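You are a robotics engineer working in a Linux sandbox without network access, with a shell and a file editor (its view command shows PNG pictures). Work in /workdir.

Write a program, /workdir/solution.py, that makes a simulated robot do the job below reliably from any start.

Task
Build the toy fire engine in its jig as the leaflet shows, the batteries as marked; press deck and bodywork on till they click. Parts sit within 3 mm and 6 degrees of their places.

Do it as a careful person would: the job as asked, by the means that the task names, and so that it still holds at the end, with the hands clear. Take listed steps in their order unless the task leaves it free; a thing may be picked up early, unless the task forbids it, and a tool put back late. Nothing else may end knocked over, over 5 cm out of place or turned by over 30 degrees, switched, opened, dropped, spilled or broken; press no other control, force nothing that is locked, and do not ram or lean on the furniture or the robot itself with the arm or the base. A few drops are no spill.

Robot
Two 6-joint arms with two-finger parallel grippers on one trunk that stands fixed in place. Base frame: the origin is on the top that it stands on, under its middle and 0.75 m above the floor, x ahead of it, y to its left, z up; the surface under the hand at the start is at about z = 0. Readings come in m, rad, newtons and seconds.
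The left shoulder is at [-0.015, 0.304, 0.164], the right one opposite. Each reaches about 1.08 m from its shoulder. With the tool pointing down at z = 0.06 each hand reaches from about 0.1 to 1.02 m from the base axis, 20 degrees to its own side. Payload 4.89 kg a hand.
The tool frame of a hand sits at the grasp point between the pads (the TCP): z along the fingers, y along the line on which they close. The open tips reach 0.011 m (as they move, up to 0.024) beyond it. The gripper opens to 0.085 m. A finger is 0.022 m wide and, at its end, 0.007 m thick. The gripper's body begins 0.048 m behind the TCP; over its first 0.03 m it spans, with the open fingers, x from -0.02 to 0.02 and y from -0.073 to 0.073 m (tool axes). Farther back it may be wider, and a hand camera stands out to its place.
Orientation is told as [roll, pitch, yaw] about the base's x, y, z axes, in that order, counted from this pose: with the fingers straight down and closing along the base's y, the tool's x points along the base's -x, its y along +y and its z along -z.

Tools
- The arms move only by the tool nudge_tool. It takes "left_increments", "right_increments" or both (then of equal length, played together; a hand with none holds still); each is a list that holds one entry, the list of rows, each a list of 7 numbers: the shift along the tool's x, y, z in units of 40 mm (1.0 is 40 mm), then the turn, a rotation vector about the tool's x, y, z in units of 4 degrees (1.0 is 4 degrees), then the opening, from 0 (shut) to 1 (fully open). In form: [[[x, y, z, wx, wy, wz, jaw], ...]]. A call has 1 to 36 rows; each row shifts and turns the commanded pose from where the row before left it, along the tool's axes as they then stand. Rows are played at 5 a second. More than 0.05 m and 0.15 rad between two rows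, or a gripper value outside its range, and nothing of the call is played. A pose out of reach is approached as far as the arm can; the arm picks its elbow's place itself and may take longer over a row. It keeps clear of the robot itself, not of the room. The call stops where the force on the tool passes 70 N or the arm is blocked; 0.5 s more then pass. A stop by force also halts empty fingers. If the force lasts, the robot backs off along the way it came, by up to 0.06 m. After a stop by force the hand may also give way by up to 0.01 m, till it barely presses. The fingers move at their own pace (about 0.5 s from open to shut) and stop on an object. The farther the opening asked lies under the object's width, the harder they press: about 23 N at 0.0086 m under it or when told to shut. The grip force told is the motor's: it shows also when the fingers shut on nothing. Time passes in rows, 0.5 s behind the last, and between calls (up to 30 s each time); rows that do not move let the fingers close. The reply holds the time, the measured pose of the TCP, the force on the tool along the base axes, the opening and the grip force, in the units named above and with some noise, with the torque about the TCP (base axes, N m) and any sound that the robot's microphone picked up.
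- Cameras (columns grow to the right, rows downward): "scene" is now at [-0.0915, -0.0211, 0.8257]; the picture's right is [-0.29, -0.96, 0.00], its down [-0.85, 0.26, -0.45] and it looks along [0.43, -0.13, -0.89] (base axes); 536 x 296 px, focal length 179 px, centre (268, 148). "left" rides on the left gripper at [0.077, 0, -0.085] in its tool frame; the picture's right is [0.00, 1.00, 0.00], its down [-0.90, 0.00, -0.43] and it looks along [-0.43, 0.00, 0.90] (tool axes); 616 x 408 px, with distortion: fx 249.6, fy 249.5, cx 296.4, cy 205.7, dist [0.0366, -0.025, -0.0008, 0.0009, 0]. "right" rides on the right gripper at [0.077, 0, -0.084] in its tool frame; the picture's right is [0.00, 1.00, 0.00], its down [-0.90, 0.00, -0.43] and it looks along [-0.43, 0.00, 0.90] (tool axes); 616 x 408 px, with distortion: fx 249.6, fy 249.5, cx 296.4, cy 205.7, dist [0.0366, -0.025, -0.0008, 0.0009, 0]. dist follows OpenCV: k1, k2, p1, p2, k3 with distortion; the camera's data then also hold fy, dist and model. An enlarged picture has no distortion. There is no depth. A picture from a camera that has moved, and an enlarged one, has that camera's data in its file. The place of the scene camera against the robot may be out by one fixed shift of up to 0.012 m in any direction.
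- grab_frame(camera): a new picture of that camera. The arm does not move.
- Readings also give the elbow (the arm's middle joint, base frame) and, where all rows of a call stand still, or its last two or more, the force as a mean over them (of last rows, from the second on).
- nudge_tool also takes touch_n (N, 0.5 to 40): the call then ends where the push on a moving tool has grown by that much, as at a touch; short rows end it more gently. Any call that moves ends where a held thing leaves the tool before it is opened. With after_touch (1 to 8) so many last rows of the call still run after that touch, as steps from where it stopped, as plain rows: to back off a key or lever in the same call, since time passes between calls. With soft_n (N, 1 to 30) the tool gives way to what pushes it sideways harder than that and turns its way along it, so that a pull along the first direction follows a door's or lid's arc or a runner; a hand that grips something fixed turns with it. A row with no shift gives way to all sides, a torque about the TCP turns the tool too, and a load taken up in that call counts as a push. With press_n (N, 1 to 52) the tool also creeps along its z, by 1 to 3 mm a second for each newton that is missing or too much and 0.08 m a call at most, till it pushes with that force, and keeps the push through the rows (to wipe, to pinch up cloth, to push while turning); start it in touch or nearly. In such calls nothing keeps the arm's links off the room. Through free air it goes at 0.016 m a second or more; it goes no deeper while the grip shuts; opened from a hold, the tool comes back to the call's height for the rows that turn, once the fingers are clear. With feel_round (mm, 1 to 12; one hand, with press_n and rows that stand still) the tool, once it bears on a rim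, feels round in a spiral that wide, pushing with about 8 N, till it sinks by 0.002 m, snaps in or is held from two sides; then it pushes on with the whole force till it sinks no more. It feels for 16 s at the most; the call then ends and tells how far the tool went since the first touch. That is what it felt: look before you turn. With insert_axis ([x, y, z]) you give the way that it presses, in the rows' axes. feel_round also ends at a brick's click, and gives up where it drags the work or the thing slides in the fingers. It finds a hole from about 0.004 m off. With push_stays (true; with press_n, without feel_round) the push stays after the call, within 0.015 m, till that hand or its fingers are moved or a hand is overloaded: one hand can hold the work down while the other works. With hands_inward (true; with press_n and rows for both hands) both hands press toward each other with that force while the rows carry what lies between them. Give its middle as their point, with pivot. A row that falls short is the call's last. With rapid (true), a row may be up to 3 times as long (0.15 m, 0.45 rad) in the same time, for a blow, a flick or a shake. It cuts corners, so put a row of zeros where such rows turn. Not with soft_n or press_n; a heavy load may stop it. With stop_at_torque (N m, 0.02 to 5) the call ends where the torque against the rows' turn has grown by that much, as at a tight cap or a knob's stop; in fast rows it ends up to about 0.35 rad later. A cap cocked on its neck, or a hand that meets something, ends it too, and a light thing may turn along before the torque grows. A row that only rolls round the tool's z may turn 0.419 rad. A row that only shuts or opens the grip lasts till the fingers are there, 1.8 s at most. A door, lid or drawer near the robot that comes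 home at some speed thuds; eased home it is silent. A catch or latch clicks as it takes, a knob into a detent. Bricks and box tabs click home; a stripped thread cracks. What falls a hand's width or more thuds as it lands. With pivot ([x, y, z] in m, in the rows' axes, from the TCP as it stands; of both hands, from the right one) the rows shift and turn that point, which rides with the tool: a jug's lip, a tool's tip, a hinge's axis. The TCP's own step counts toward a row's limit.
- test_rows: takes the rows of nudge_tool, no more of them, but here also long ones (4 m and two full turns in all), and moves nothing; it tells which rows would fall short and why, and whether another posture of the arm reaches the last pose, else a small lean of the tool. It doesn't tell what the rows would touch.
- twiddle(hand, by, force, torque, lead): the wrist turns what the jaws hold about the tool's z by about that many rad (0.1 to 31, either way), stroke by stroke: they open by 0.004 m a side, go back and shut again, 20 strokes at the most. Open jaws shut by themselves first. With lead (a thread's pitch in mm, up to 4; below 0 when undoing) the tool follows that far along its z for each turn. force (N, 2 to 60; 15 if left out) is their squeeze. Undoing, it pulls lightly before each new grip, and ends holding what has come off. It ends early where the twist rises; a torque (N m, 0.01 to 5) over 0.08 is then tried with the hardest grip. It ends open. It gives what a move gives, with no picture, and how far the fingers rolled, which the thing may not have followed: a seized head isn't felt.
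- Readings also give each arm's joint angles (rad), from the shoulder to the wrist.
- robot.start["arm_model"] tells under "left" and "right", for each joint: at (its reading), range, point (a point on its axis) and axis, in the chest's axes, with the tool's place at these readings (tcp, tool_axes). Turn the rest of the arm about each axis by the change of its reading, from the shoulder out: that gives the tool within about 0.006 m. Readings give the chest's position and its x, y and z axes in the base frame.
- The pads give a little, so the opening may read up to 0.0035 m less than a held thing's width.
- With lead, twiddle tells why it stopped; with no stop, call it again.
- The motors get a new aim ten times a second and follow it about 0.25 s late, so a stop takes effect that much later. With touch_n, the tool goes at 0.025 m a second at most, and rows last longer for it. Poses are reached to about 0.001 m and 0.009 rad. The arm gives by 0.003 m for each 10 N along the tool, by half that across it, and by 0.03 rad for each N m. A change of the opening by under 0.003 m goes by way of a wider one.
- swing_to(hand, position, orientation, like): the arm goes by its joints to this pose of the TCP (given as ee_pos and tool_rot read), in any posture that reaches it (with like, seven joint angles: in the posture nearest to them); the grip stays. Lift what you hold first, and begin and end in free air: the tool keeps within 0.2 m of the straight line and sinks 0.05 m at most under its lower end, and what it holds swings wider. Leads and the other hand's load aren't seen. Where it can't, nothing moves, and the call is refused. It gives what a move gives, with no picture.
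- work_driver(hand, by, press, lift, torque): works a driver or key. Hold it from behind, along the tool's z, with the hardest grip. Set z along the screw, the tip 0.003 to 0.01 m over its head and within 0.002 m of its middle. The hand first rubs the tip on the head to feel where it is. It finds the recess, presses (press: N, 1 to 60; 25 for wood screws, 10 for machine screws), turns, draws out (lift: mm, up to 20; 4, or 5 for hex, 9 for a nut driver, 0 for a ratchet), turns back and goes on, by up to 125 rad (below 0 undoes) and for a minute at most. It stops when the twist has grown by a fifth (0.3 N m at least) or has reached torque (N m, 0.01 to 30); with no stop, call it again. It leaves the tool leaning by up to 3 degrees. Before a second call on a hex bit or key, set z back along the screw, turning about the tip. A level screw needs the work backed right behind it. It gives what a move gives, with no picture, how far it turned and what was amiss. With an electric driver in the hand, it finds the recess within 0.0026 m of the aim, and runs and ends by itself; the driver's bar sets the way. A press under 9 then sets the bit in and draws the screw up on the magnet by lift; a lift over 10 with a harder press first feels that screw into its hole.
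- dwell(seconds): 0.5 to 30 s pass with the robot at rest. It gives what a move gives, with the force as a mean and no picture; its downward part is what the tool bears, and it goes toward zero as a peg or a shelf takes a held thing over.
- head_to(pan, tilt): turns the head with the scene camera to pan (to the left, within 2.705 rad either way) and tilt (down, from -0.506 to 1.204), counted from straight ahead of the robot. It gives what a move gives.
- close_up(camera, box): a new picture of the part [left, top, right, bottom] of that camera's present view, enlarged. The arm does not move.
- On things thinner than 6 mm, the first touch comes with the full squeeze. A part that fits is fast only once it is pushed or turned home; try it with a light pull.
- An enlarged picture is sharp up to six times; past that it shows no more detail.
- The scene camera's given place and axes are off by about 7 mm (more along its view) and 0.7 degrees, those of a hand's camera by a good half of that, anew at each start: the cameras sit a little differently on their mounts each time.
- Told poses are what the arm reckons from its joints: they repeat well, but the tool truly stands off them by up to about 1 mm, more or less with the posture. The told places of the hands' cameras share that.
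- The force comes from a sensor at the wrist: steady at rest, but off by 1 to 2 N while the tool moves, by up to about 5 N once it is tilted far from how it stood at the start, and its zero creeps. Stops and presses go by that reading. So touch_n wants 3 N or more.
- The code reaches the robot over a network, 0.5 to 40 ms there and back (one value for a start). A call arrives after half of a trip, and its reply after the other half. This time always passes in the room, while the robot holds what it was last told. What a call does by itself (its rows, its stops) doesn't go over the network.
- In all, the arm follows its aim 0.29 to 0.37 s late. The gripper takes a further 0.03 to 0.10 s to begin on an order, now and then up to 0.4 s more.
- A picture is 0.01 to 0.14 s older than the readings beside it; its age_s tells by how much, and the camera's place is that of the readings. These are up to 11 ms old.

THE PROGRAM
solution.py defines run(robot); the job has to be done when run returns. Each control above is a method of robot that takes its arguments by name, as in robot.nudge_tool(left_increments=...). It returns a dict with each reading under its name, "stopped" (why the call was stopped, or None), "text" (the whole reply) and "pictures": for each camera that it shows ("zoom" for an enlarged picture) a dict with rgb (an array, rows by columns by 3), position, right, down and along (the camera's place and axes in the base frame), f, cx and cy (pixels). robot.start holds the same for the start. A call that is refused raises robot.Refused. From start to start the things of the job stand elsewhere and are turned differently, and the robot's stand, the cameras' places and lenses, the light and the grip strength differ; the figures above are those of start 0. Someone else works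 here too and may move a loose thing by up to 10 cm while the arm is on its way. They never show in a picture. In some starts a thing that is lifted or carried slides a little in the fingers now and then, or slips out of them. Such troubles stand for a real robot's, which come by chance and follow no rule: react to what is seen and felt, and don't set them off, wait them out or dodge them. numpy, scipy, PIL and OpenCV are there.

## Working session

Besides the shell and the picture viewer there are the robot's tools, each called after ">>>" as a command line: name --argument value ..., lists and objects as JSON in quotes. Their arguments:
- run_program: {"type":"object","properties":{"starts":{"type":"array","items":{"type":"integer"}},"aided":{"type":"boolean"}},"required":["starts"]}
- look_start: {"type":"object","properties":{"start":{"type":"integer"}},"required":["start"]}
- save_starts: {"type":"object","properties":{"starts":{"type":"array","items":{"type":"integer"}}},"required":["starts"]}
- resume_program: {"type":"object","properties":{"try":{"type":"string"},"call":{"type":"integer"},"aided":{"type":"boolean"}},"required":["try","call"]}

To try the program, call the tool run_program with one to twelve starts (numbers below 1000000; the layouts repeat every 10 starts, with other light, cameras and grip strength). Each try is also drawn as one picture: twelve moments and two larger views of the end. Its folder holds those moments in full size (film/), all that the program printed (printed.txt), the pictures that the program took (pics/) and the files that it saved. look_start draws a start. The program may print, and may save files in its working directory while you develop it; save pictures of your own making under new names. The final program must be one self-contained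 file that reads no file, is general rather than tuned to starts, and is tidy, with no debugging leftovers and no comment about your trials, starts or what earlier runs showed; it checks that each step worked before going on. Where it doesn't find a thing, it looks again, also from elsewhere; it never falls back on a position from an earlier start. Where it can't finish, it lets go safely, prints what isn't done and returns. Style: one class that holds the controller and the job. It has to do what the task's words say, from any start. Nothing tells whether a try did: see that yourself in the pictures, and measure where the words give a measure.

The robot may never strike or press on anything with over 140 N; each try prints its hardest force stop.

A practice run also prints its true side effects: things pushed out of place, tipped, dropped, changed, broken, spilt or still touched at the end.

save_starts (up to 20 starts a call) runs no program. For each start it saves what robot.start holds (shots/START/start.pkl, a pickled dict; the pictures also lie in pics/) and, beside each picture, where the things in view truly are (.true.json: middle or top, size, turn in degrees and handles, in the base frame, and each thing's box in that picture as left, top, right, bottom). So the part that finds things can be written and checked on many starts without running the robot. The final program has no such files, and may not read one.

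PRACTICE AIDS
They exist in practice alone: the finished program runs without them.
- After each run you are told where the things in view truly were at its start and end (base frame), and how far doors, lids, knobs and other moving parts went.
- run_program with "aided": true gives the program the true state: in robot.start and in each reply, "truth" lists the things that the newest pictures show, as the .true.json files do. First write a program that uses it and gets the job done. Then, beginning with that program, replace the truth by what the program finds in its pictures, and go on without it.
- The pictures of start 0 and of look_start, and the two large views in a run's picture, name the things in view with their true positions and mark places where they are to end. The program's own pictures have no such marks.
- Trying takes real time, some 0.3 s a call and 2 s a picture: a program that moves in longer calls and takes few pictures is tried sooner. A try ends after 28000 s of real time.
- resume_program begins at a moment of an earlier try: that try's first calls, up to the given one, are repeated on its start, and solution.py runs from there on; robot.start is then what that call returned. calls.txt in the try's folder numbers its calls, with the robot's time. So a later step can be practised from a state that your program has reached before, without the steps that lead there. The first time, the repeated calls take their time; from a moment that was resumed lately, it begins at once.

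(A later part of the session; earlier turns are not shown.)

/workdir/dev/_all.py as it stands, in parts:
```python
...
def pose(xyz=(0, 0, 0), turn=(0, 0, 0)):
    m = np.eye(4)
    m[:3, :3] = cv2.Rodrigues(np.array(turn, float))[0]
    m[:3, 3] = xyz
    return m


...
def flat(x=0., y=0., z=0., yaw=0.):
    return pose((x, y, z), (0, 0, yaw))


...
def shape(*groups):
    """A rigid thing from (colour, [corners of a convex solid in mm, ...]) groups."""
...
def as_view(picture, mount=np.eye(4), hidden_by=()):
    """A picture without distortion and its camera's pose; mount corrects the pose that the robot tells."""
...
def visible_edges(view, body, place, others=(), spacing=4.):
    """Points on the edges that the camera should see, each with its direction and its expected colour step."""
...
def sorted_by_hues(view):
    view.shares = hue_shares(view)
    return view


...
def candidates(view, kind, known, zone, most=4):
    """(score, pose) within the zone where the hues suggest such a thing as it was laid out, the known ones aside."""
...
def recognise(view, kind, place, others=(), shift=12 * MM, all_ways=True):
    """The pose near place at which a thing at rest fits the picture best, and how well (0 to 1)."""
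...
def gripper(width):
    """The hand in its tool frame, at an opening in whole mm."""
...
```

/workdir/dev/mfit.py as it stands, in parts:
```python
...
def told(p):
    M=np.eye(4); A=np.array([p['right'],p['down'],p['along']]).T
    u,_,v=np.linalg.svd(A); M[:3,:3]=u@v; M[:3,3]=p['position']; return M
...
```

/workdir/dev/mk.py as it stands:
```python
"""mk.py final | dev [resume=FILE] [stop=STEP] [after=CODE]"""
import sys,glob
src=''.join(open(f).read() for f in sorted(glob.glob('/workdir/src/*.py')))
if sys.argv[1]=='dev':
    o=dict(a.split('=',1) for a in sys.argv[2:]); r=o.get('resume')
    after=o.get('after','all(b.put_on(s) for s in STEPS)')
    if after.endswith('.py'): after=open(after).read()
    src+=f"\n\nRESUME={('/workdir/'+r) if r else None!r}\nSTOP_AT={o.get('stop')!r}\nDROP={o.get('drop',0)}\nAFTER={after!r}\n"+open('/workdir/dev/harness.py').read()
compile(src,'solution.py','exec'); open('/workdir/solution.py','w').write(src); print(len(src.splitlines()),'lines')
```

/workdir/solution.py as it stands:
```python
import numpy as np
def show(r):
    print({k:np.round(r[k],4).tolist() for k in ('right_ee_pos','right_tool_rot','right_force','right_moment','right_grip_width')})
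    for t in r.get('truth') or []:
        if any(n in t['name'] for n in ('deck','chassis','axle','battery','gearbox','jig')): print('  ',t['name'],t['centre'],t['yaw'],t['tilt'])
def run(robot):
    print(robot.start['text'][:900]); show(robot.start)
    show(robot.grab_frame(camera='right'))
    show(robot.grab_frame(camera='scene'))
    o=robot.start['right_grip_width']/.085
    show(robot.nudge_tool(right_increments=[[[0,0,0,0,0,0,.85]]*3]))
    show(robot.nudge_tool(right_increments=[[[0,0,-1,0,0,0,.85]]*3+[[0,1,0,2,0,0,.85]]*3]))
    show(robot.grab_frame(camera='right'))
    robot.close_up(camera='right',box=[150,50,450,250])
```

```bash
cd /workdir && cat src/f_job.py
```

```text
def loose_part(kind, place, sure=False):
    """A part that is not yet put on. sure: its front is told from its back; barred lists the (hand, tool pose)
    with which it could not be taken."""
    return Record(kind=kind, pose=place, sure=sure, barred=[])


def fallen_over(part):
    return part.pose[2, 2] < .8


def take_of(plan):
    """The tool's pose at which a plan grips its part."""
    return plan.part.pose @ plan.alike @ plan.hold


def sway_of(kind):
    """How far a long part may tip in the fingers (rad)."""
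    return .2 * (np.ptp(SHAPES[kind].corners[:, 0]) > .1)


def sags_of(kind):
    """How far a part may come to hang below where it is meant to, by sliding and tipping in the fingers: at the
    worst, and where there is no room to allow for that."""
    tipped = sway_of(kind) * np.ptp(SHAPES[kind].corners[:, 0]) / 2
    return sorted({14 * MM + share * tipped for share in (1.5, .7, .25)}, reverse=True)


def load_of(plan):
    """The outline of a plan's part in the frame of the tool that holds it."""
    return moved(inv(plan.hold), SHAPES[plan.part.kind].outline)


# ---------------------------------------------------------------- the controller and the job

class FireEngineBuilder:
    """Finds the jig and the parts with the hand cameras and puts the parts on in the leaflet's order."""

    def __init__(self, robot):
        self.robot, self.now = robot, robot.start
        self.lens = robot.start.get('pictures')
        self.aim = {hand: self.tool(hand) for hand in SIDE}     # the pose asked for
        self.jaw = {hand: JAW for hand in SIDE}                 # the opening asked for (mm)
        self.snaps = self.pops = 0                              # joints heard to click home, and to come apart
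        self.clicked = set()                                    # the parts that have clicked under a push
        self.mount = {}                                         # each calibrated camera's error on its mount
        self.active = None                                      # the hand that is not parked
        self.jig = None
        self.jig_for = {}                                       # its pose as each arm has lately reckoned it
        self.built = {'jig': Record(kind='jig', pose=flat())}   # poses in the jig's frame
        self.loose = []                                         # parts on the bench, poses in the base frame
        self.fixed = shape((GREY, [block(530, 800, -1500, 1500, 0, 270)]))      # all else on the bench
        self.vacant = np.zeros(BENCH_CELLS, bool)               # the cells seen to be free of that
        self.bumps = []                                         # what the fingers met on their way to this part
        self.plus_forward = {}                                  # how the battery bays are marked
        self.step = STEPS[0]

    # ------------------------------------------------------------ moving

    def call(self, name, **arguments):
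        reply = getattr(self.robot, name)(**arguments)
        if 'left_ee_pos' in reply:
            self.now = reply
        heard = ' '.join(told for told in reply['text'].splitlines() if told.startswith('heard'))
        self.snaps += heard.count('snap')
        self.pops += heard.count('pop')
        return reply

    def tool(self, hand):
        roll, pitch, yaw = self.now[hand + '_tool_rot']
        return flat(*self.now[hand + '_ee_pos'], yaw) @ pose(turn=(0, pitch, 0)) @ pose(turn=(roll, 0, 0)) @ DOWN

    def width(self, hand):
        return self.now[hand + '_grip_width'] / MM

    def rows(self, hand, path):
        steps = [inv(a) @ b for a, b in zip([self.aim[hand], *path], path)]
        return [[*map(float, (*s[:3, 3] / .04, *turn_of(s) / np.radians(4))), self.jaw[hand] / JAW] for s in steps]

    def play(self, hand, path, still=0, **options):
        """Runs a path and then rests for so many rows; tells why it stopped short, or None."""
        rows, stopped = self.rows(hand, path + path[-1:] * still), None
        for first in range(0, len(rows), 36):
            stopped = stopped or self.call('nudge_tool', **{hand + '_increments': [rows[first:first + 36]]},
                                           **options)['stopped']
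        astray = norm((self.tool(hand) - path[-1])[:3, 3]) > (2 if still else 8) * MM
        self.aim[hand] = between(path[-1], self.tool(hand), 1 if stopped or astray else .35 * bool(still))
        return stopped

    def move(self, hand, goal, step=.03, **options):
        return self.play(hand, line(self.aim[hand], goal, step), **options)

    def set_jaw(self, hand, width):
        self.jaw[hand] = float(np.clip(width, 0, JAW))
        self.play(hand, [self.aim[hand]])

    def reaches(self, hand, path):
        """Asks the robot whether the arm can follow the path."""
        every = len(path) // 34 + 1
        try:
            reply = self.call('test_rows', **{hand + '_increments': [self.rows(hand, path[::-every][::-1])]})
        except self.robot.Refused:
            return True
        return not any('fall short' in key for key in reply)

    def travel(self, hand, goal, opening=JAW, still=2):
        """Takes the empty hand to a pose in free air, the other one parked; tells whether it got there. Where it
        meets something, it returns the way it came."""
        self.take_turn(hand)
        start = self.aim[hand]
        path = route(hand, start, goal, self.room(hand), max(opening, self.width(hand)))
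        if path is None or not self.reaches(hand, path):
            return False
        self.jaw[hand] = min(opening, JAW)
        stopped = self.play(hand, path, still)
        if stopped:
            back = [start, *path][np.argmin([norm(tool - self.aim[hand]) for tool in path])::-1]
            self.play(hand, line(self.aim[hand], back[0]) + back)
        return not stopped

    def take_turn(self, hand):
        """Gets the other hand out of the way."""
        idle = other(hand)
        start, goal = self.aim[idle], self.parking(idle)
        if norm(start[:3, 3] - goal[:3, 3]) > .02:
            room = self.bench() + arm_scene(hand, self.tool(hand), JAW, UPPER_ARM_ROOM)
            high = raised(start, max(goal[2, 3] - start[2, 3], 0))
            self.play(idle, route(idle, start, goal, room, JAW) or line(start, high) + swing(idle, high, goal, .33))
        self.active = hand

    def parking(self, hand):
        """Behind the bench, unless this step leaves the engine in the way of the shoulder as it turns."""
        if self.jig is None:
            return aside(hand, 1.2)
        engine = self.assembly() + [(SHAPES[self.step.kind], self.seat_of(self.step))]
        free = limbs_clear(hand, [aside(hand, bearing) for bearing in np.arange(.3, 2.4, .1)], engine)
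        return aside(hand, 2.4 if free else .35)

    def hands_for(self, point):
        """The hands, the one that suits this spot first."""
        return sorted(SIDE, key=lambda hand: abs(base_of(hand)[1] - point[1]) - .5 * (hand == self.active))

    # ------------------------------------------------------------ what stands where

    def assembly(self, jig=None):
        jig = self.jig if jig is None else jig
        return [] if jig is None else [(SHAPES[part.kind], jig @ part.pose) for part in self.built.values()]

    def things(self, without=None):
        return self.assembly() + [(SHAPES[part.kind], part.pose) for part in self.loose if part is not without]

    def bench(self, without=None):
        return [*self.things(without), *self.bumps, *[(body, flat()) for body in (self.fixed, WALL, MAST)],
                *[(FOOT_ROOM, pose(base_of(hand))) for hand in SIDE]]

    def room(self, hand, without=None):
        """All that this hand has to keep clear of."""
        return self.bench(without) + arm_scene(other(hand), self.parking(other(hand)), JAW, UPPER_ARM_ROOM)

    def zone(self):
        """The cells of the bench that belong to this job."""
        near = True if self.jig is None else np.abs(BENCH[..., 1] - self.jig[1, 3]) < .62
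        return (BENCH[..., 0] < .64) & near

    def lying(self, kind):
        return [part for part in self.loose if part.kind == kind]

    def missing(self, kind):
        """How many parts of a kind are neither put on nor known to lie somewhere."""
        return sum(step.kind == kind and step.name not in self.built for step in STEPS) - len(self.lying(kind))

    def forget(self, part):
        self.loose = [rest for rest in self.loose if rest is not part]

    def seat_of(self, step, jig=None):
        turn = PI * (step.kind == 'battery' and not self.plus_forward.get(step.name))
        return (self.jig if jig is None else jig) @ self.built[step.on].pose @ step.seat @ flat(yaw=turn)

    def at_turn(self, step):
        """A copy of the builder that sees the bench as it will be when this step comes."""
        later, index = copy(self), STEPS.index(step)
        later.built, later.step = dict(self.built), step
        for earlier in STEPS[:index]:
            later.built.setdefault(earlier.name, Record(kind=earlier.kind, pose=later.seat_of(earlier, flat())))
        later.loose = [part for part in self.loose if any(part.kind == rest.kind for rest in STEPS[index:])]
        return later

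    # ------------------------------------------------------------ looking

    def frame(self, hand):
        """A whole picture of the hand's camera, sorted by hues."""
        picture = self.call('grab_frame', camera=hand)['pictures'][hand]
        robot = [link for arm in SIDE for link in arm_scene(arm, self.tool(arm), self.width(arm))] + [(MAST, flat())]
        return sorted_by_hues(as_view(picture, self.mount.get(hand, flat()), robot))

    def close_up(self, hand, points, border=25 * MM):
        """An enlarged picture of these points and what is round them."""
        whole = self.lens[hand]
        size, mount = np.array(whole['rgb'].shape[1::-1]), self.mount.get(hand, flat())
        lens = Record(camera=self.tool(hand) @ CAMERA @ mount, f=whole['f'], centre=(whole['cx'], whole['cy']))
        pixels = np.clip(project(lens, points), 0, size)
        margin = border * lens.f / norm(points.mean(0) - lens.camera[:3, 3])
        half = size / 2 * np.clip(((np.ptp(pixels, axis=0) + 2 * margin) / size).max(), 1 / 6, .98)
        middle = np.clip((pixels.min(0) + pixels.max(0)) / 2, half, size - half)
        picture = self.call('close_up', camera=hand, box=[*map(float, (*middle - half, *middle + half))])
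        view = as_view(picture['pictures']['zoom'], mount, [(gripper(round(self.width(hand))), self.tool(hand))])
        view.hand = hand
        return view

    def take_stand(self, hand, goal):
        """Takes the open hand to a viewpoint if it has room there; tells whether it got there."""
        return (arm_allows(hand, [goal], JAW + 20)
                and gap(moved(goal, gripper(JAW).outline), self.room(hand), WELL_CLEAR) >= WELL_CLEAR
                and (self.jig is None or self.calibrate(hand)) and self.travel(hand, goal))

    def overlook(self, x, y, height=.47):
        """A picture from above a spot, by the hand at work if it can get there; [] if neither can."""
        for hand, slant in itertools.product(self.hands_for((x, y)), (0, .3, -.3, -.6)):
            toward = np.arctan2(y - base_of(hand)[1], x - base_of(hand)[0])
            if self.take_stand(hand, viewpoint((x, y, 0), height, 0, slant, toward)):
                return [self.frame(hand)]
        return []

    def look_round(self, points, count):
        """Enlarged pictures of these points from up to so many sides."""
        middle, views, sides = (points.min(0) + points.max(0)) / 2, [], []
        distance = max(.2, .9 * np.ptp(points, axis=0).max())
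        for hand in self.hands_for(middle):
            goals = [(toward, far, viewpoint(middle, distance + far, yaw_of(self.aim[hand]) + turn, .4, toward))
                     for far in (0, .08, .2) for turn in (0, 1.5, -1.5, PI) for toward in np.arange(8) * PI / 4]
            while goals and len(views) < count:
                goals.sort(key=lambda entry: -norm(entry[2] - self.aim[hand]) - 20 * entry[1])
                toward, _, goal = goals.pop()
                if all(abs(wrap(toward - side)) > 1.5 for side in sides) and self.take_stand(hand, goal):
                    views.append(self.close_up(hand, points))
                    sides.append(toward)
            if len(views) > 1:
                break
        return views

    def identify(self, views, kind, count):
        """The poses of up to count things of a kind that lie as they were laid out, besides the known ones."""
        body, known, zone = SHAPES[kind], self.things(), self.zone()
        hints = [(score * share_in_sight(view, body, place), place, view) for view in views
                 for score, place in candidates(view, kind, known, zone)]
        tried, found, chosen = [], [], []
        for score, place, view in sorted(hints, key=lambda hint: -hint[0]):
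            if len(tried) < 2 + 3 * count and sum(norm(place[:2, 3] - xy) < .025 for xy in tried) < 2:
                tried.append(place[:2, 3])
                place, quality = recognise(view, kind, place, known)
                found.append((score + 2 * quality, quality, place))
        for _, quality, place in sorted(found, key=lambda entry: -entry[0]):
            if quality > .3 and all(norm(place[:2, 3] - taken[:2, 3]) > .022 for taken in chosen):
                chosen.append(place)
        return chosen[:count]

    def search_for(self, kind, views, hints=()):
        """Finds one more part of a kind, however it lies, or near one of these poses; tells whether it did."""
        body, known = SHAPES[kind], self.things()
        tall = [(Record(solids=[solid for solid in self.fixed.solids if solid.corners[:, 2].max() > .1]), flat())]
        views = [masked(view, tall) for view in views]
        zone = self.zone() & (mat_in(views) | footprint(known)) & ~footprint(tall)
        guesses = [*locate(views, kind, known, zone), *hints]
        guesses = [settle(views, kind, place, known, (3, 2, 1)) for place in guesses]
        guesses += [(place, 1.) for place in self.identify(views, kind, 1)]
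        guesses = [place for place, _ in sorted(guesses, key=lambda guess: -guess[1])]
        for _ in range(2):
            if not guesses:
                break
            spot = middle_of(body, guesses[0])
            here = [norm(middle_of(body, place) - spot) < .04 for place in guesses]
            self.loose.append(loose_part(kind, guesses[0]))
            close = self.look_round(moved(guesses[0], body.corners), 3)
            self.loose.pop()
            closer = locate([sorted_by_hues(view) for view in close], kind, known, norm(BENCH - spot[:2], axis=2) < .04)
            place, quality = best_fit(close, kind, [*itertools.compress(guesses, here), *closer], known)
            if quality > .3:
                self.loose.append(loose_part(kind, tidied(kind, place), sure=True))
                return True
            guesses = [place for place, tried in zip(guesses, here) if not tried]
        return False

    def find_jig(self):
        for y in (-.3, .2, -.7, -.05, .5, -.5):
            for place in self.identify(self.overlook(.33, y), 'jig', 2):
                self.jig = place
                if self.calibrate(min(SIDE, key=lambda hand: norm(base_of(hand) - place[:3, 3]))):
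                    return True
                self.jig = None
        return False

    def calibrate(self, hand):
        """Finds the camera's error on its mount from the jig, seen from several sides; the first hand also fixes
        the jig's place and tells its front from its back."""
        if hand in self.mount:
            return True
        body, middle, first = joined(self.assembly(flat())), self.jig[:3, 3], not self.mount
        toward, seen, lead = np.arctan2(*(middle - base_of(hand))[1::-1]), [], 0
        for shift, yaw, lean in ((.1, 0, 0), (-.1, 0, 0), (0, 0, .45), (0, 1.45, 0), (0, -1.45, 0)):
            goals = [viewpoint(middle + (0, shift, 0), distance, yaw, slant + lean, toward)
                     for distance, slant in ((.28, 0), (.3, -.25), (.3, .3), (.36, .55), (.45, .75), (.55, .85))]
            if not any(arm_allows(hand, [goal], JAW) and self.travel(hand, goal, still=3) for goal in goals):
                continue
            view = self.close_up(hand, moved(self.jig, body.corners))
            fits = [fit([view], body, search(view, body, self.jig @ flat(yaw=turn), (.018, .018, 0, 0, 0, .04)),
                        (.01, .01, .01, .02, .02, .03), pixels=(2, 1, .5)) for turn in (0, PI)[:1 + first]]
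            place, quality = fits[0]
            if quality > (.42 if first else .33) and abs(place[2, 3]) < 25 * MM:
                seen.append((view.told, inv(view.told) @ place))
                lead += quality - fits[-1][1]
                self.jig = flat(*place[:2, 3], 0, yaw_of(place)) if first else self.jig
            elif first and not seen and lean:
                return False
        if len(seen) < 2:
            return False
        self.mount[hand], jig = solve_mount(seen, self.jig, .1 if first else .002)
        self.jig_for[hand] = jig @ flat(yaw=PI * (lead < 0))
        self.jig = self.jig_for[hand] if first else self.jig
        return True

    def sweep(self, x, shift):
        """Pictures of the whole bench from above."""
        ys = self.jig[1, 3] + shift + np.linspace(-.48, .48, 5)
        return [view for y in (ys if self.active == 'right' else ys[::-1]) for view in self.overlook(x, y)]

    def survey(self):
        """Finds all parts that are still to be put on, and what else stands on the bench."""
        self.loose, self.bumps, views = [], [], []
        for x, shift in ((.38, 0), (.25, .08)):
            views += self.sweep(x, shift)
            for kind in filter(self.missing, list(LOOKS)[1:]):
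                self.loose += [loose_part(kind, place) for place in self.identify(views, kind, self.missing(kind))]
            self.fixed, self.vacant = fixtures(views, self.things(), self.zone())
            if not any(map(self.missing, LOOKS)):
                return
        for kind in LOOKS:
            all(self.search_for(kind, views) for _ in range(self.missing(kind)))
        self.fixed, self.vacant = fixtures(views, self.things(), self.zone())

    def find_again(self, part):
        """Looks for a part round where it was last, and then all over the bench."""
        self.forget(part)
        x, y, _ = middle_of(SHAPES[part.kind], part.pose)
        views = [view for dx, dy in ((0, -.1), (-.09, 0), (0, .1)) for view in self.overlook(x + dx, y + dy, .38)]
        if (views and self.search_for(part.kind, views, [part.pose])
                or self.search_for(part.kind, views + self.sweep(.33, 0))):
            if norm((self.loose[-1].pose - part.pose)[:3, 3]) < 3 * MM:
                self.loose[-1].barred = part.barred
            else:
                self.bumps = []

    # ------------------------------------------------------------ planning

    def takes(self, part, choice):
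        """Those of these grips with which an arm reaches the part as it lies."""
        top, found = moved(part.pose, SHAPES[part.kind].corners)[:, 2].max(), []
        for hand, (alike, cost), grip in itertools.product(SIDE, ALIKE.get(part.kind, [(flat(), 0)]), choice):
            take = part.pose @ alike @ grip.hold
            if (take[2, 2] > -.32 or abs(take[2, 1]) > .75 or not above_mat(take, grip.width)
                    or any(hand == used and norm(take - tool) < .1 for used, tool in part.barred)):
                continue
            rise = max(.07, top + .025) - moved(take, gripper(round(grip.width)).corners)[:, 2].min()
            if arm_allows(hand, [take, backed(take, rise)]):
                cost += (grip.cost + 1.5 * (hand != self.active) + 1.5 * (hand not in self.mount)
                         + 2 * (1 + take[2, 2]) + 8 * take[2, 1] ** 2)
                found += [Record(part=part, hand=hand, alike=alike, hold=grip.hold, width=grip.width, rise=rise,
                                 opening=grip.width + spare, cost=cost + extra, room=None, lie=flat())
                          for spare, extra in ((16, 0), (7, .6))]
        return found

    def plan(self, takes, goal, entry):
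        """The best of these grips for taking the part to the goal, or None."""
        choice, best, dead_ends = [], None, []
        for plan in takes:
            put = goal @ plan.lie @ plan.hold
            tools = np.array([take_of(plan), put, raised(put, entry + .03)])
            if plan.room != 0 and arm_allows(plan.hand, tools):
                arm = posture(plan.hand, tools)
                choice.append((plan.cost + .15 * abs(arm.roll[0] - arm.roll[1]) + .1 * np.abs(arm.roll[:2]).sum()
                               + 10 * max(arm.span.max() - .72, 0) + 20 * max(.19 - arm.span.min(), 0)
                               + 4 * (1 + put[2, 2]) ** 2, plan))
        for cost, plan in sorted(choice, key=lambda entry: entry[0]):
            if best and cost >= best.cost:
                break
            if (plan.hand, id(plan.hold), id(plan.alike)) in dead_ends:
                continue
            plan.room = self.pick_room(plan) if plan.room is None else plan.room
            cost += (6 * MM - plan.room) / (3 * MM)
            if plan.room and not (best and cost >= best.cost):
                whole = Record(**dict(vars(plan), cost=cost, goal=goal @ plan.lie, entry=entry))
                path = self.fits_goal(whole) and self.carry_path(whole, take_of(plan))
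                if path:
                    whole.cost += max(WELL_CLEAR - shoulder_gap(plan.hand, path, load_of(plan)), 0) / (3 * MM)
                    best = best if best and best.cost <= whole.cost else whole
                else:
                    dead_ends.append((plan.hand, id(plan.hold), id(plan.alike)))
        return best

    def pick_room(self, plan):
        """The least room that the hand has while it comes down on the part and shuts; 0 where it is too little."""
        take, room = take_of(plan), self.room(plan.hand, plan.part)
        tools = [take, backed(take, plan.rise)]
        if (not all(arm_allows(plan.hand, tools, width) for width in (plan.opening, plan.width))
                or not limbs_clear(plan.hand, tools, room)
                or shaft_gap(take, plan.opening, .03, [(SHAPES[plan.part.kind], plan.part.pose)]) < 2 * MM):
            return 0
        least = min(shaft_gap(take, plan.opening, plan.rise, room), shaft_gap(take, plan.width, .03, room))
        return least if least > 1.2 * MM else 0

    def fits_goal(self, plan):
        """Whether the hand has room to bring the part down to its goal and to let go."""
        put, room, opening = plan.goal @ plan.hold, self.room(plan.hand, plan.part), plan.width + RELEASE
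        return (arm_allows(plan.hand, [put], opening) and limbs_clear(plan.hand, [put], room)
                and shaft_gap(raised(put, SHORT), opening, plan.entry + .03, room) > .4 * MM)

    def carry_path(self, plan, start):
        """The way of the held part from this pose of the tool to above its goal, or None."""
        among = self.room(plan.hand, plan.part), plan.width, load_of(plan)
        out = way_out(plan.hand, start, *among)
        for sag in sags_of(plan.part.kind):
            path = route(plan.hand, out[-1], raised(plan.goal @ plan.hold, plan.entry + sag), *among, sag)
            if path:
                return out[1:] + path
        return None

    def direct_plan(self, part):
        """The best way of the part to its place in the present step, or None."""
        choice = [grip for grip in GRIPS[part.kind] if grip.lean <= 30 and not fallen_over(part)]
        return self.plan(self.takes(part, choice), self.seat_of(self.step), self.step.entry)

    def free_spots(self, part):
        """Poses on bare mat with room all round for the part, those that suit the arm nearest to the jig first."""
        free = self.vacant & self.zone() & (np.abs(BENCH[..., 0] - .28) < .22) & ~footprint(self.bench(part))
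        room = cv2.distanceTransform(free.astype(np.uint8), cv2.DIST_L2, 3) * CELL
        base, grid = min(map(base_of, SIDE), key=lambda base: norm(base - self.jig[:3, 3])), BENCH[::8, ::8]
        grid, spots = grid[free[::8, ::8]], []
        for yaw in np.arange(12) * PI / 6:
            outline = moved(flat(yaw=yaw), SHAPES[part.kind].outline[::3])[:, :2]
            least = at_cells(room, grid[:, None] + outline).min(1)
            spots += [(4 * max(abs(norm(xy - base[:2]) - .38) - .07, 0) + norm(xy - part.pose[:2, 3])
                       + .05 * abs(wrap(yaw - yaw_of(part.pose))) + 20 * max(.03 - margin, 0), flat(*xy, 0, yaw))
                      for xy, margin in zip(grid, least) if margin > .012]
        return [spot for _, spot in sorted(spots, key=lambda entry: entry[0])]

    def relay_plan(self, part, step):
        """A way to set the part down on a spot from which it can go straight to its place in that step, or None.
        One that has fallen over is set down upright, or else so that it tips back toward that."""
        kind, later, tried = part.kind, self.at_turn(step), []
        takes = self.takes(part, PINCHES[kind] + ([] if fallen_over(part) else GRIPS[kind] + SPARE_GRIPS[kind]))
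        for plan in takes:
            plan.lie = least_tilt(SHAPES[kind], plan.hold, plan.width)
            plan.cost += np.inf if plan.lie is None else 12 * norm(turn_of(plan.lie))
        takes = sorted((plan for plan in takes if plan.lie is not None), key=lambda plan: plan.cost)
        takes = list(itertools.islice(filter(self.pick_room, takes), 80))
        later.forget(part)
        for spot in self.free_spots(part) if takes else ():
            if len(tried) < 40 and all(norm((spot - old)[:2, 3]) > .07 or norm(spot - old) > 1.2 for old in tried):
                tried.append(spot)
                plan = later.direct_plan(loose_part(kind, spot)) and self.plan(takes, spot, 0)
                if plan:
                    return plan
        return None
```

```bash
cd /workdir && python - <<'E'
import cv2,numpy as np,json
d='runs/036_start200/pics/'
print(open(d+'046_zoom.json').read()[:600]); print(open(d+'261_zoom.json').read()[:600])
ims=[cv2.imread(d+f'{n}.png') for n in ('027_right','031_right','046_zoom','261_zoom')]+[cv2.imread('runs/037_start200/fit_038.png'),cv2.imread('runs/037_start200/fit_228.png')]
M=np.zeros((824,1860,3),np.uint8)
for k,i in enumerate(ims): M[(k//3)*412:(k//3)*412+i.shape[0],(k%3)*620:(k%3)*620+i.shape[1]]=(255*(i/255.)**(.7 if k<4 else 1))
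cv2.imwrite('/tmp/m.png',M)
E
sed -n 34,60p runs/036_start200/calls.txt | tr '\n' ';'
```

```text
{"position": [0.1413, -0.5648, 0.1993], "right": [0.0685, 0.9977, 0.0006], "down": [0.9932, -0.0683, 0.0939], "along": [0.0937, -0.0059, -0.9956], "f": 240.9, "cx": 301.7, "cy": 211.4, "age_s": 0.097}
{"position": [0.1557, -0.6392, 0.1757], "right": [0.8672, 0.498, 0.0005], "down": [0.4492, -0.7828, 0.4306], "along": [0.2148, -0.3731, -0.9026], "f": 240.9, "cx": 301.7, "cy": 211.4, "age_s": 0.086}
34 42.8 s nudge_tool;35 42.8 s grab_frame;36 63.6 s test_rows;37 69.4 s nudge_tool;38 69.4 s close_up;39 69.6 s test_rows;40 70.6 s nudge_tool;41 72.9 s nudge_tool;42 73.9 s nudge_tool;43 74.9 s nudge_tool;44 75.2 s test_rows;45 82.0 s nudge_tool;46 88.6 s nudge_tool;47 89.5 s nudge_tool;48 90.9 s nudge_tool;49 92.2 s test_rows;50 98.8 s nudge_tool;51 98.8 s close_up;52 99.3 s test_rows;53 100.3 s nudge_tool;54 102.5 s nudge_tool;55 103.5 s nudge_tool;56 104.5 s nudge_tool;57 104.5 s test_rows;58 111.5 s nudge_tool;59 111.5 s close_up;60 114.8 s nudge_tool;
```

View /tmp/m.png

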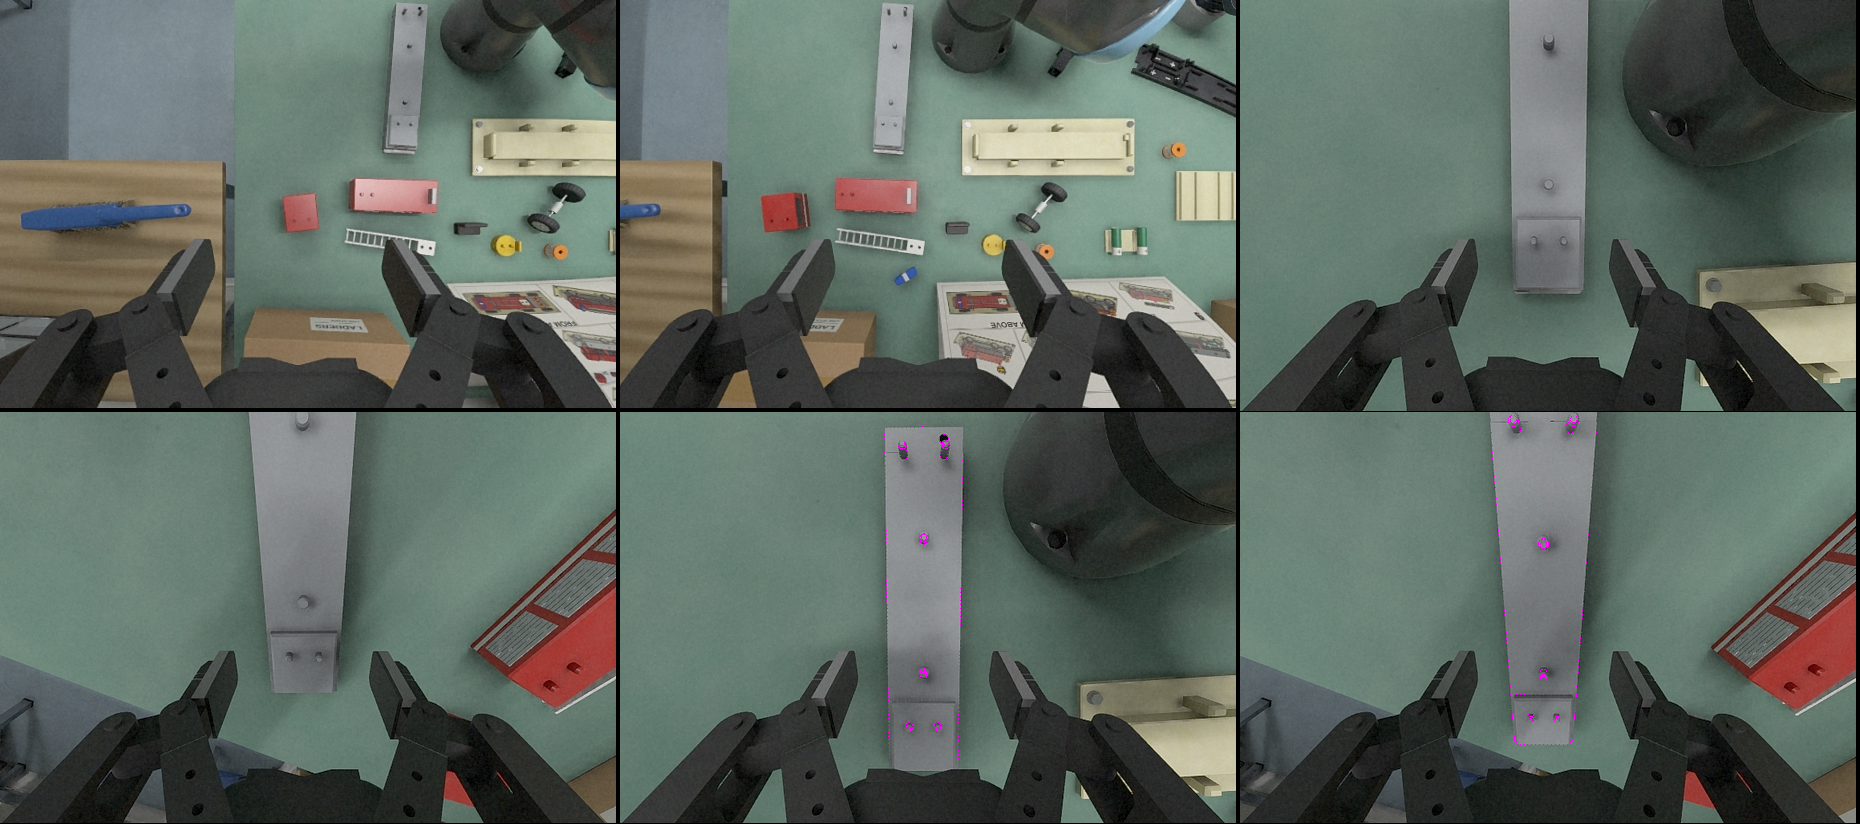

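```bash
cd /workdir && export OMP_NUM_THREADS=1 OPENBLAS_NUM_THREADS=1 && python dev/mk.py final && cp solution.py /tmp/sol_old.py && cat > /tmp/t1.py <<'E'
import sys,json,time; sys.path.insert(0,'/tmp')
from sol_old import *
d='/workdir/runs/036_start200/pics/'
mount=pose(np.array([-.3,3.8,-5.5])*MM,np.radians([.02,-.36,-.09]))
def load(n):
    p=json.load(open(d+n+'.json')); p['rgb']=cv2.imread(d+n+'.png')[...,::-1].copy()
    v=as_view(p,mount); tool=v.told@inv(CAMERA); v.hidden_by=[(gripper(85 if 'right' in n else 72),tool)]; return v
true=flat(.1509,-.5653,0,np.radians(-3.9))
for n in ('027_right','031_right','046_zoom'):
    v=load(n)
    for x in (0,24,48,60,72,96,-24,-48):
        t=time.time(); p,q=recognise(v,'deck',true@flat(x*MM),[],all_ways=False)
        print(n,x,np.round((inv(true)@p)[:2,3]/MM,1),'q %.2f'%q,'amount %.0f'%visible_edges(v,SHAPES['deck'],p).weight.sum(),'%.2fs'%(time.time()-t))
    if 'right' in n:
        sorted_by_hues(v); print([(round(s,2),np.round((inv(true)@p)[:2,3]/MM)) for s,p in candidates(v,'deck',[],BENCH[...,0]<.64)])
E
python /tmp/t1.py
```

```text
1935 lines
027_right 0 [-0.2  0.3] q 0.56 amount 209 0.02s
027_right 24 [9.5 0.3] q 0.39 amount 208 0.03s
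027_right 48 [54.9  0.1] q 0.32 amount 200 0.02s
027_right 60 [54.9  0.1] q 0.32 amount 200 0.03s
027_right 72 [55.6  0. ] q 0.32 amount 200 0.03s
027_right 96 [ 1.089e+02 -1.000e-01] q 0.29 amount 198 0.03s
027_right -24 [-14.8   0.4] q 0.40 amount 195 0.02s
027_right -48 [-45.    0.4] q 0.36 amount 185 0.02s
[(0.71, array([ 5., -1.])), (0.48, array([  13., -338.])), (0.47, array([ -82., -446.])), (0.37, array([ 152., -430.]))]
031_right 0 [-0.2  0.1] q 0.59 amount 179 0.03s
031_right 24 [8.6 0.1] q 0.41 amount 179 0.03s
031_right 48 [56.1  0.1] q 0.35 amount 172 0.03s
031_right 60 [56.1  0.1] q 0.35 amount 172 0.02s
031_right 72 [56.5  0.1] q 0.35 amount 172 0.02s
031_right 96 [109.4   0.2] q 0.32 amount 158 0.02s
031_right -24 [-14.4   0. ] q 0.44 amount 167 0.02s
031_right -48 [-44.6   0. ] q 0.39 amount 160 0.02s
[(0.78, array([5., 2.])), (0.41, array([  12., -323.])), (0.41, array([-115.,    2.])), (0.34, array([394., 554.]))]
046_zoom 0 [5.  3.6] q 0.37 amount 262 0.04s
046_zoom 24 [10.5  3.6] q 0.33 amount 258 0.04s
046_zoom 48 [60.3  3.7] q 0.33 amount 173 0.04s
046_zoom 60 [69.1  3.7] q 0.33 amount 165 0.03s
046_zoom 72 [69.1  3.7] q 0.33 amount 165 0.03s
046_zoom 96 [87.6  3.7] q 0.31 amount 145 0.03s
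046_zoom -24 [-35.7   3.6] q 0.37 amount 268 0.04s
046_zoom -48 [-54.8   3.5] q 0.54 amount 246 0.04s
```

```bash
cd /workdir && grep -n "GRIPS\b" -A22 src/e_arm.py | sed -n 1,70p; awk '/== rear axle/,/== left battery/' runs/035_start181/log.txt | grep -v "nudge r [0-9]*  (\|nudge l [0-9]*  (" | cut -c1-170 | head -70
```

```text
68:GRIPS = dict(
69-    chassis=grips(56, 1.5, xs=(8, 28, -32, 46, -55)), axle=grips(14, 32.5, ys=(36, -36), lean=0),
70-    battery=grips(14, 4.3, xs=(0, 3, -3), lean=30), gearbox=grips(25.6, 8, xs=(-5, -25, 8)),
71-    deck=grips(56, 3, xs=(5, 28, 50)),
72-    reel=grips(26, 1.5, yaws=(90,)), seat=grips(40, 1.5) + grips(22, 1.5, yaws=(90,), cost=1),
73-    tank=grips(56, 20, xs=(0, 25, -20)), cab=grips(56, 26),
74-    turntable=grips(38, 1.5) + grips(38, 1.5, yaws=(45, 90, 135), cost=.4),
75-    lightbar=grips(14, 1.5, yaws=(90,)) + grips(44, 1.5, cost=.3), ladder=grips(26, 1.5, xs=(-40, -64, -15, 10)))
76-
77-# Further ones, to fetch a part out of a tight spot.
78:SPARE_GRIPS = dict(
79-    chassis=grips(56, 1.5, xs=(75, -80, 115, -115), cost=3),
80-    axle=grips(43.4, 15, ys=(36, -36), yaws=(90,), lean=0, cost=1) + grips(11.2, 17, yaws=(90,), lean=0, cost=2),
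81-    battery=grips(14, 5.3, xs=(16, -16), lean=30, cost=1) + grips(50, 3, yaws=(90,), lean=30, cost=2),
82-    gearbox=grips(25.6, 13, xs=(-5, -45), cost=1) + grips(19.6, 10, xs=(45,), cost=2),
83-    deck=grips(56, 11, xs=(5, -35, 50, -75, 85, -115, 115), cost=2), reel=grips(26, 10, cost=1),
84-    seat=grips(40, 7, cost=1) + grips(7, 20, xs=(-7.5,), yaws=(90,), cost=2),
85-    tank=grips(56, 34, xs=(0, 30, -30, 58, -58), cost=1), cab=grips(62, 30, yaws=(90,), cost=1) + grips(56, 42, cost=1),
86-    turntable=grips(38, 7, yaws=(0, 45, 90, 135), cost=1), lightbar=grips(14, 7, ys=(0, 14, -14), yaws=(90,), cost=1),
87-    ladder=grips(26, 5, xs=(-10, 30, -70, 70), cost=2))
88-
89-
90-def pinches(width, across, *centres, depths=(6, 1, -3), yaws=(0,)):
91-    """Ways to hold a part between two faces from any side: the pads close along that axis of it, and the tips
92-    reach so deep beyond one of these points (mm)."""
93-    axis = dict(x=flat(yaw=PI / 2), y=flat(), z=pose(turn=(PI / 2, 0, 0)))[across]
94-    return [Record(width=width, cost=4 + .7 * rank, hold=flat(*np.multiply(centre, MM), np.radians(yaw)) @ axis
95-                   @ pose(turn=(0, angle, 0)) @ flat(yaw=flip) @ flat(z=(depth - fingertip(width)) * MM))
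96-            for centre in centres for yaw in yaws for angle in np.arange(36) * PI / 18 for flip in (0, PI)
97-            for rank, depth in enumerate(depths)]
98-
99-
100-# Those for a part that has fallen over, or that lies out of reach of the others.
== rear axle (call 107, t 210, wall 385)
  PICK axle right cost 0.2 lean 1 room 6.0 at (63.2,-118.5,-0.1 y117.4) goal (274.3,-166.2,12.2 y-90.0) tilt 0 w 14
110 close_up right
   rec 110 axle (63.2,-118.5,-0.1 y117.4) -> (64.7,-119.4,0.0 y116.8) q 0.61
   rec 110 lightbar (120.0,-30.0,0.0 y-150.0) -> (120.4,-30.4,0.0 y-149.9) q 0.37
   TRUE loose axle [0.2, -0.5, 0.3] yaw 0.2 tilt 0
113 t217.2 nudge r 2 {'touch_n': 4} (32.7,-135.7,57.2 y116.6) F [-0.2, 0.2, -0.5] w30.3 g0 
121 grab_frame right
124 grab_frame right
127 grab_frame right
  identify axle ['(22.8,-139.8,-0.3 y115.0)']
130 close_up right
133 close_up right
137 close_up right
found axle 127 (24.1,-139.5,0.0 y115.0) up [0.0, -0.0, 1.0] err [-0.0, 0.0, 0.0] yaw 115.0 tilt 6
carry failed axle 137 ng left the tool; the commanded pose is 
  PICK axle right cost 0.2 lean 0 room 6.0 at (24.1,-139.5,0.0 y115.0) goal (274.3,-166.2,12.2 y-90.0) tilt 0 w 14
140 close_up right
   rec 140 axle (24.1,-139.5,0.0 y115.0) -> (24.1,-139.2,-0.1 y114.8) q 0.61
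   TRUE loose axle [0.2, -0.0, 0.4] yaw 0.2 tilt 6
143 t263.2 nudge r 2 {'touch_n': 4} (-9.1,-154.4,57.0 y114.7) F [-0.3, 0.8, -0.2] w30.0 g0 
148 close_up right
   fit 148 axle d [-0.5, 0.2, -0.0] [0.0, 0.0, 0.0] q 0.10
   fit 148 axle d [-0.0, 0.1, 11.1] [0.0, -0.0, -0.0] q 0.09
   TRUE held axle [-16.2, -0.4, 0.2] yaw 0.7 tilt 48
  SET rear axle False [0.3, 0.2, 25.0] calls 1
put back axle 148
150 t274.7 nudge r 11 {'touch_n': 4} (-8.1,-153.1,56.9 y114.5) F [-0.4, 0.0, 0.6] w14.1 g35 stopped in row 10 (right hand): TOUCH
  PICK axle right cost 0.3 lean 0 room 6.0 at (406.0,213.7,-0.1 y131.4) goal (274.3,-166.2,12.2 y-90.0) tilt 0 w 14
155 close_up right
   rec 155 axle (406.0,213.7,-0.1 y131.4) -> (405.4,214.5,-0.0 y131.8) q 0.62
   TRUE loose axle [-1.4, -0.8, 0.3] yaw 0.2 tilt 0
158 t286.3 nudge r 2 {'touch_n': 4} (432.0,239.0,56.6 y132.0) F [0.0, -0.1, 0.2] w29.7 g0 
166 grab_frame right
169 grab_frame right
173 grab_frame left
  identify axle ['(434.8,240.7,-0.0 y132.0)']
176 close_up left
179 close_up left
182 close_up left
found axle 173 (434.7,240.4,0.0 y131.9) up [0.0, -0.0, 1.0] err [-1.0, -1.0, 0.0] yaw 132.0 tilt 2
carry failed axle 182 ng left the tool; the commanded pose is 
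  PICK axle left cost 0.1 lean 0 room 6.0 at (434.7,240.4,0.0 y131.9) goal (274.3,-166.2,12.2 y-90.0) tilt 0 w 14
185 close_up left
   rec 185 axle (434.7,240.4,0.0 y131.9) -> (434.8,240.1,0.6 y132.1) q 0.63
   TRUE loose axle [-0.3, 1.3, -0.2] yaw -0.1 tilt 2
188 t336.8 nudge l 2 {'touch_n': 4} (408.1,215.9,57.2 y-47.9) F [-0.7, 1.3, -0.2] w30.3 g0 
193 close_up left
   fit 193 axle d [1.2, -0.1, 0.0] [-0.0, -0.0, -0.0] q 0.13
   fit 193 axle d [0.1, 0.1, 7.8] [-0.0, -0.0, -0.1] q 0.13
   TRUE held axle [-13.2, -0.4, -0.4] yaw 0.1 tilt 37
  SET rear axle False [0.0, 0.2, 26.4] calls 1
put back axle 193
195 t349.6 nudge l 11 {'touch_n': 4} (408.1,216.4,60.2 y-48.1) F [-1.5, 0.0, 0.6] w13.5 g34 stopped in row 8 (left hand): TOUCH
  PICK axle left cost 0.4 lean 1 room 6.0 at (163.7,-219.8,0.1 y1.3) goal (274.3,-166.2,12.2 y-90.0) tilt 0 w 14
200 close_up left
   rec 200 axle (163.7,-219.8,0.1 y1.3) -> (164.8,-220.3,0.3 y2.6) q 0.60
   TRUE loose axle [-0.8, -0.7, 0.0] yaw 0.4 tilt 0
203 t359.3 nudge l 2 {'touch_n': 4} (167.1,-256.0,57.1 y2.9) F [-1.6, 0.1, 0.3] w29.7 g0 
208 close_up left
   fit 208 axle d [-1.3, 0.1, 0.0] [0.0, 0.1, 0.0] q 0.16
   fit 208 axle d [-0.0, -0.2, -7.5] [-0.1, 0.0, 0.1] q 0.22
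   TRUE held axle [-4.3, -0.2, -1.2] yaw -0.2 tilt 11
  SET rear axle False [-0.2, 0.7, 25.2] calls 1
put back axle 208
210 t373.1 nudge l 10 {'touch_n': 4} (167.3,-256.1,57.2 y2.5) F [-0.5, 1.0, 0.3] w13.5 g39 stopped in row 9 (left hand): TOUCH
  PICK axle left cost 0.4 lean 0 room 6.0 at (164.8,-220.3,0.3 y2.6) goal (274.3,-166.2,12.2 y-90.0) tilt 0 w 14
215 close_up left
   rec 215 axle (164.8,-220.3,0.3 y2.6) -> (160.4,-219.8,0.1 y2.4) q 0.60
   TRUE loose axle [-0.4, -0.2, -0.8] yaw 0.6 tilt 11
```

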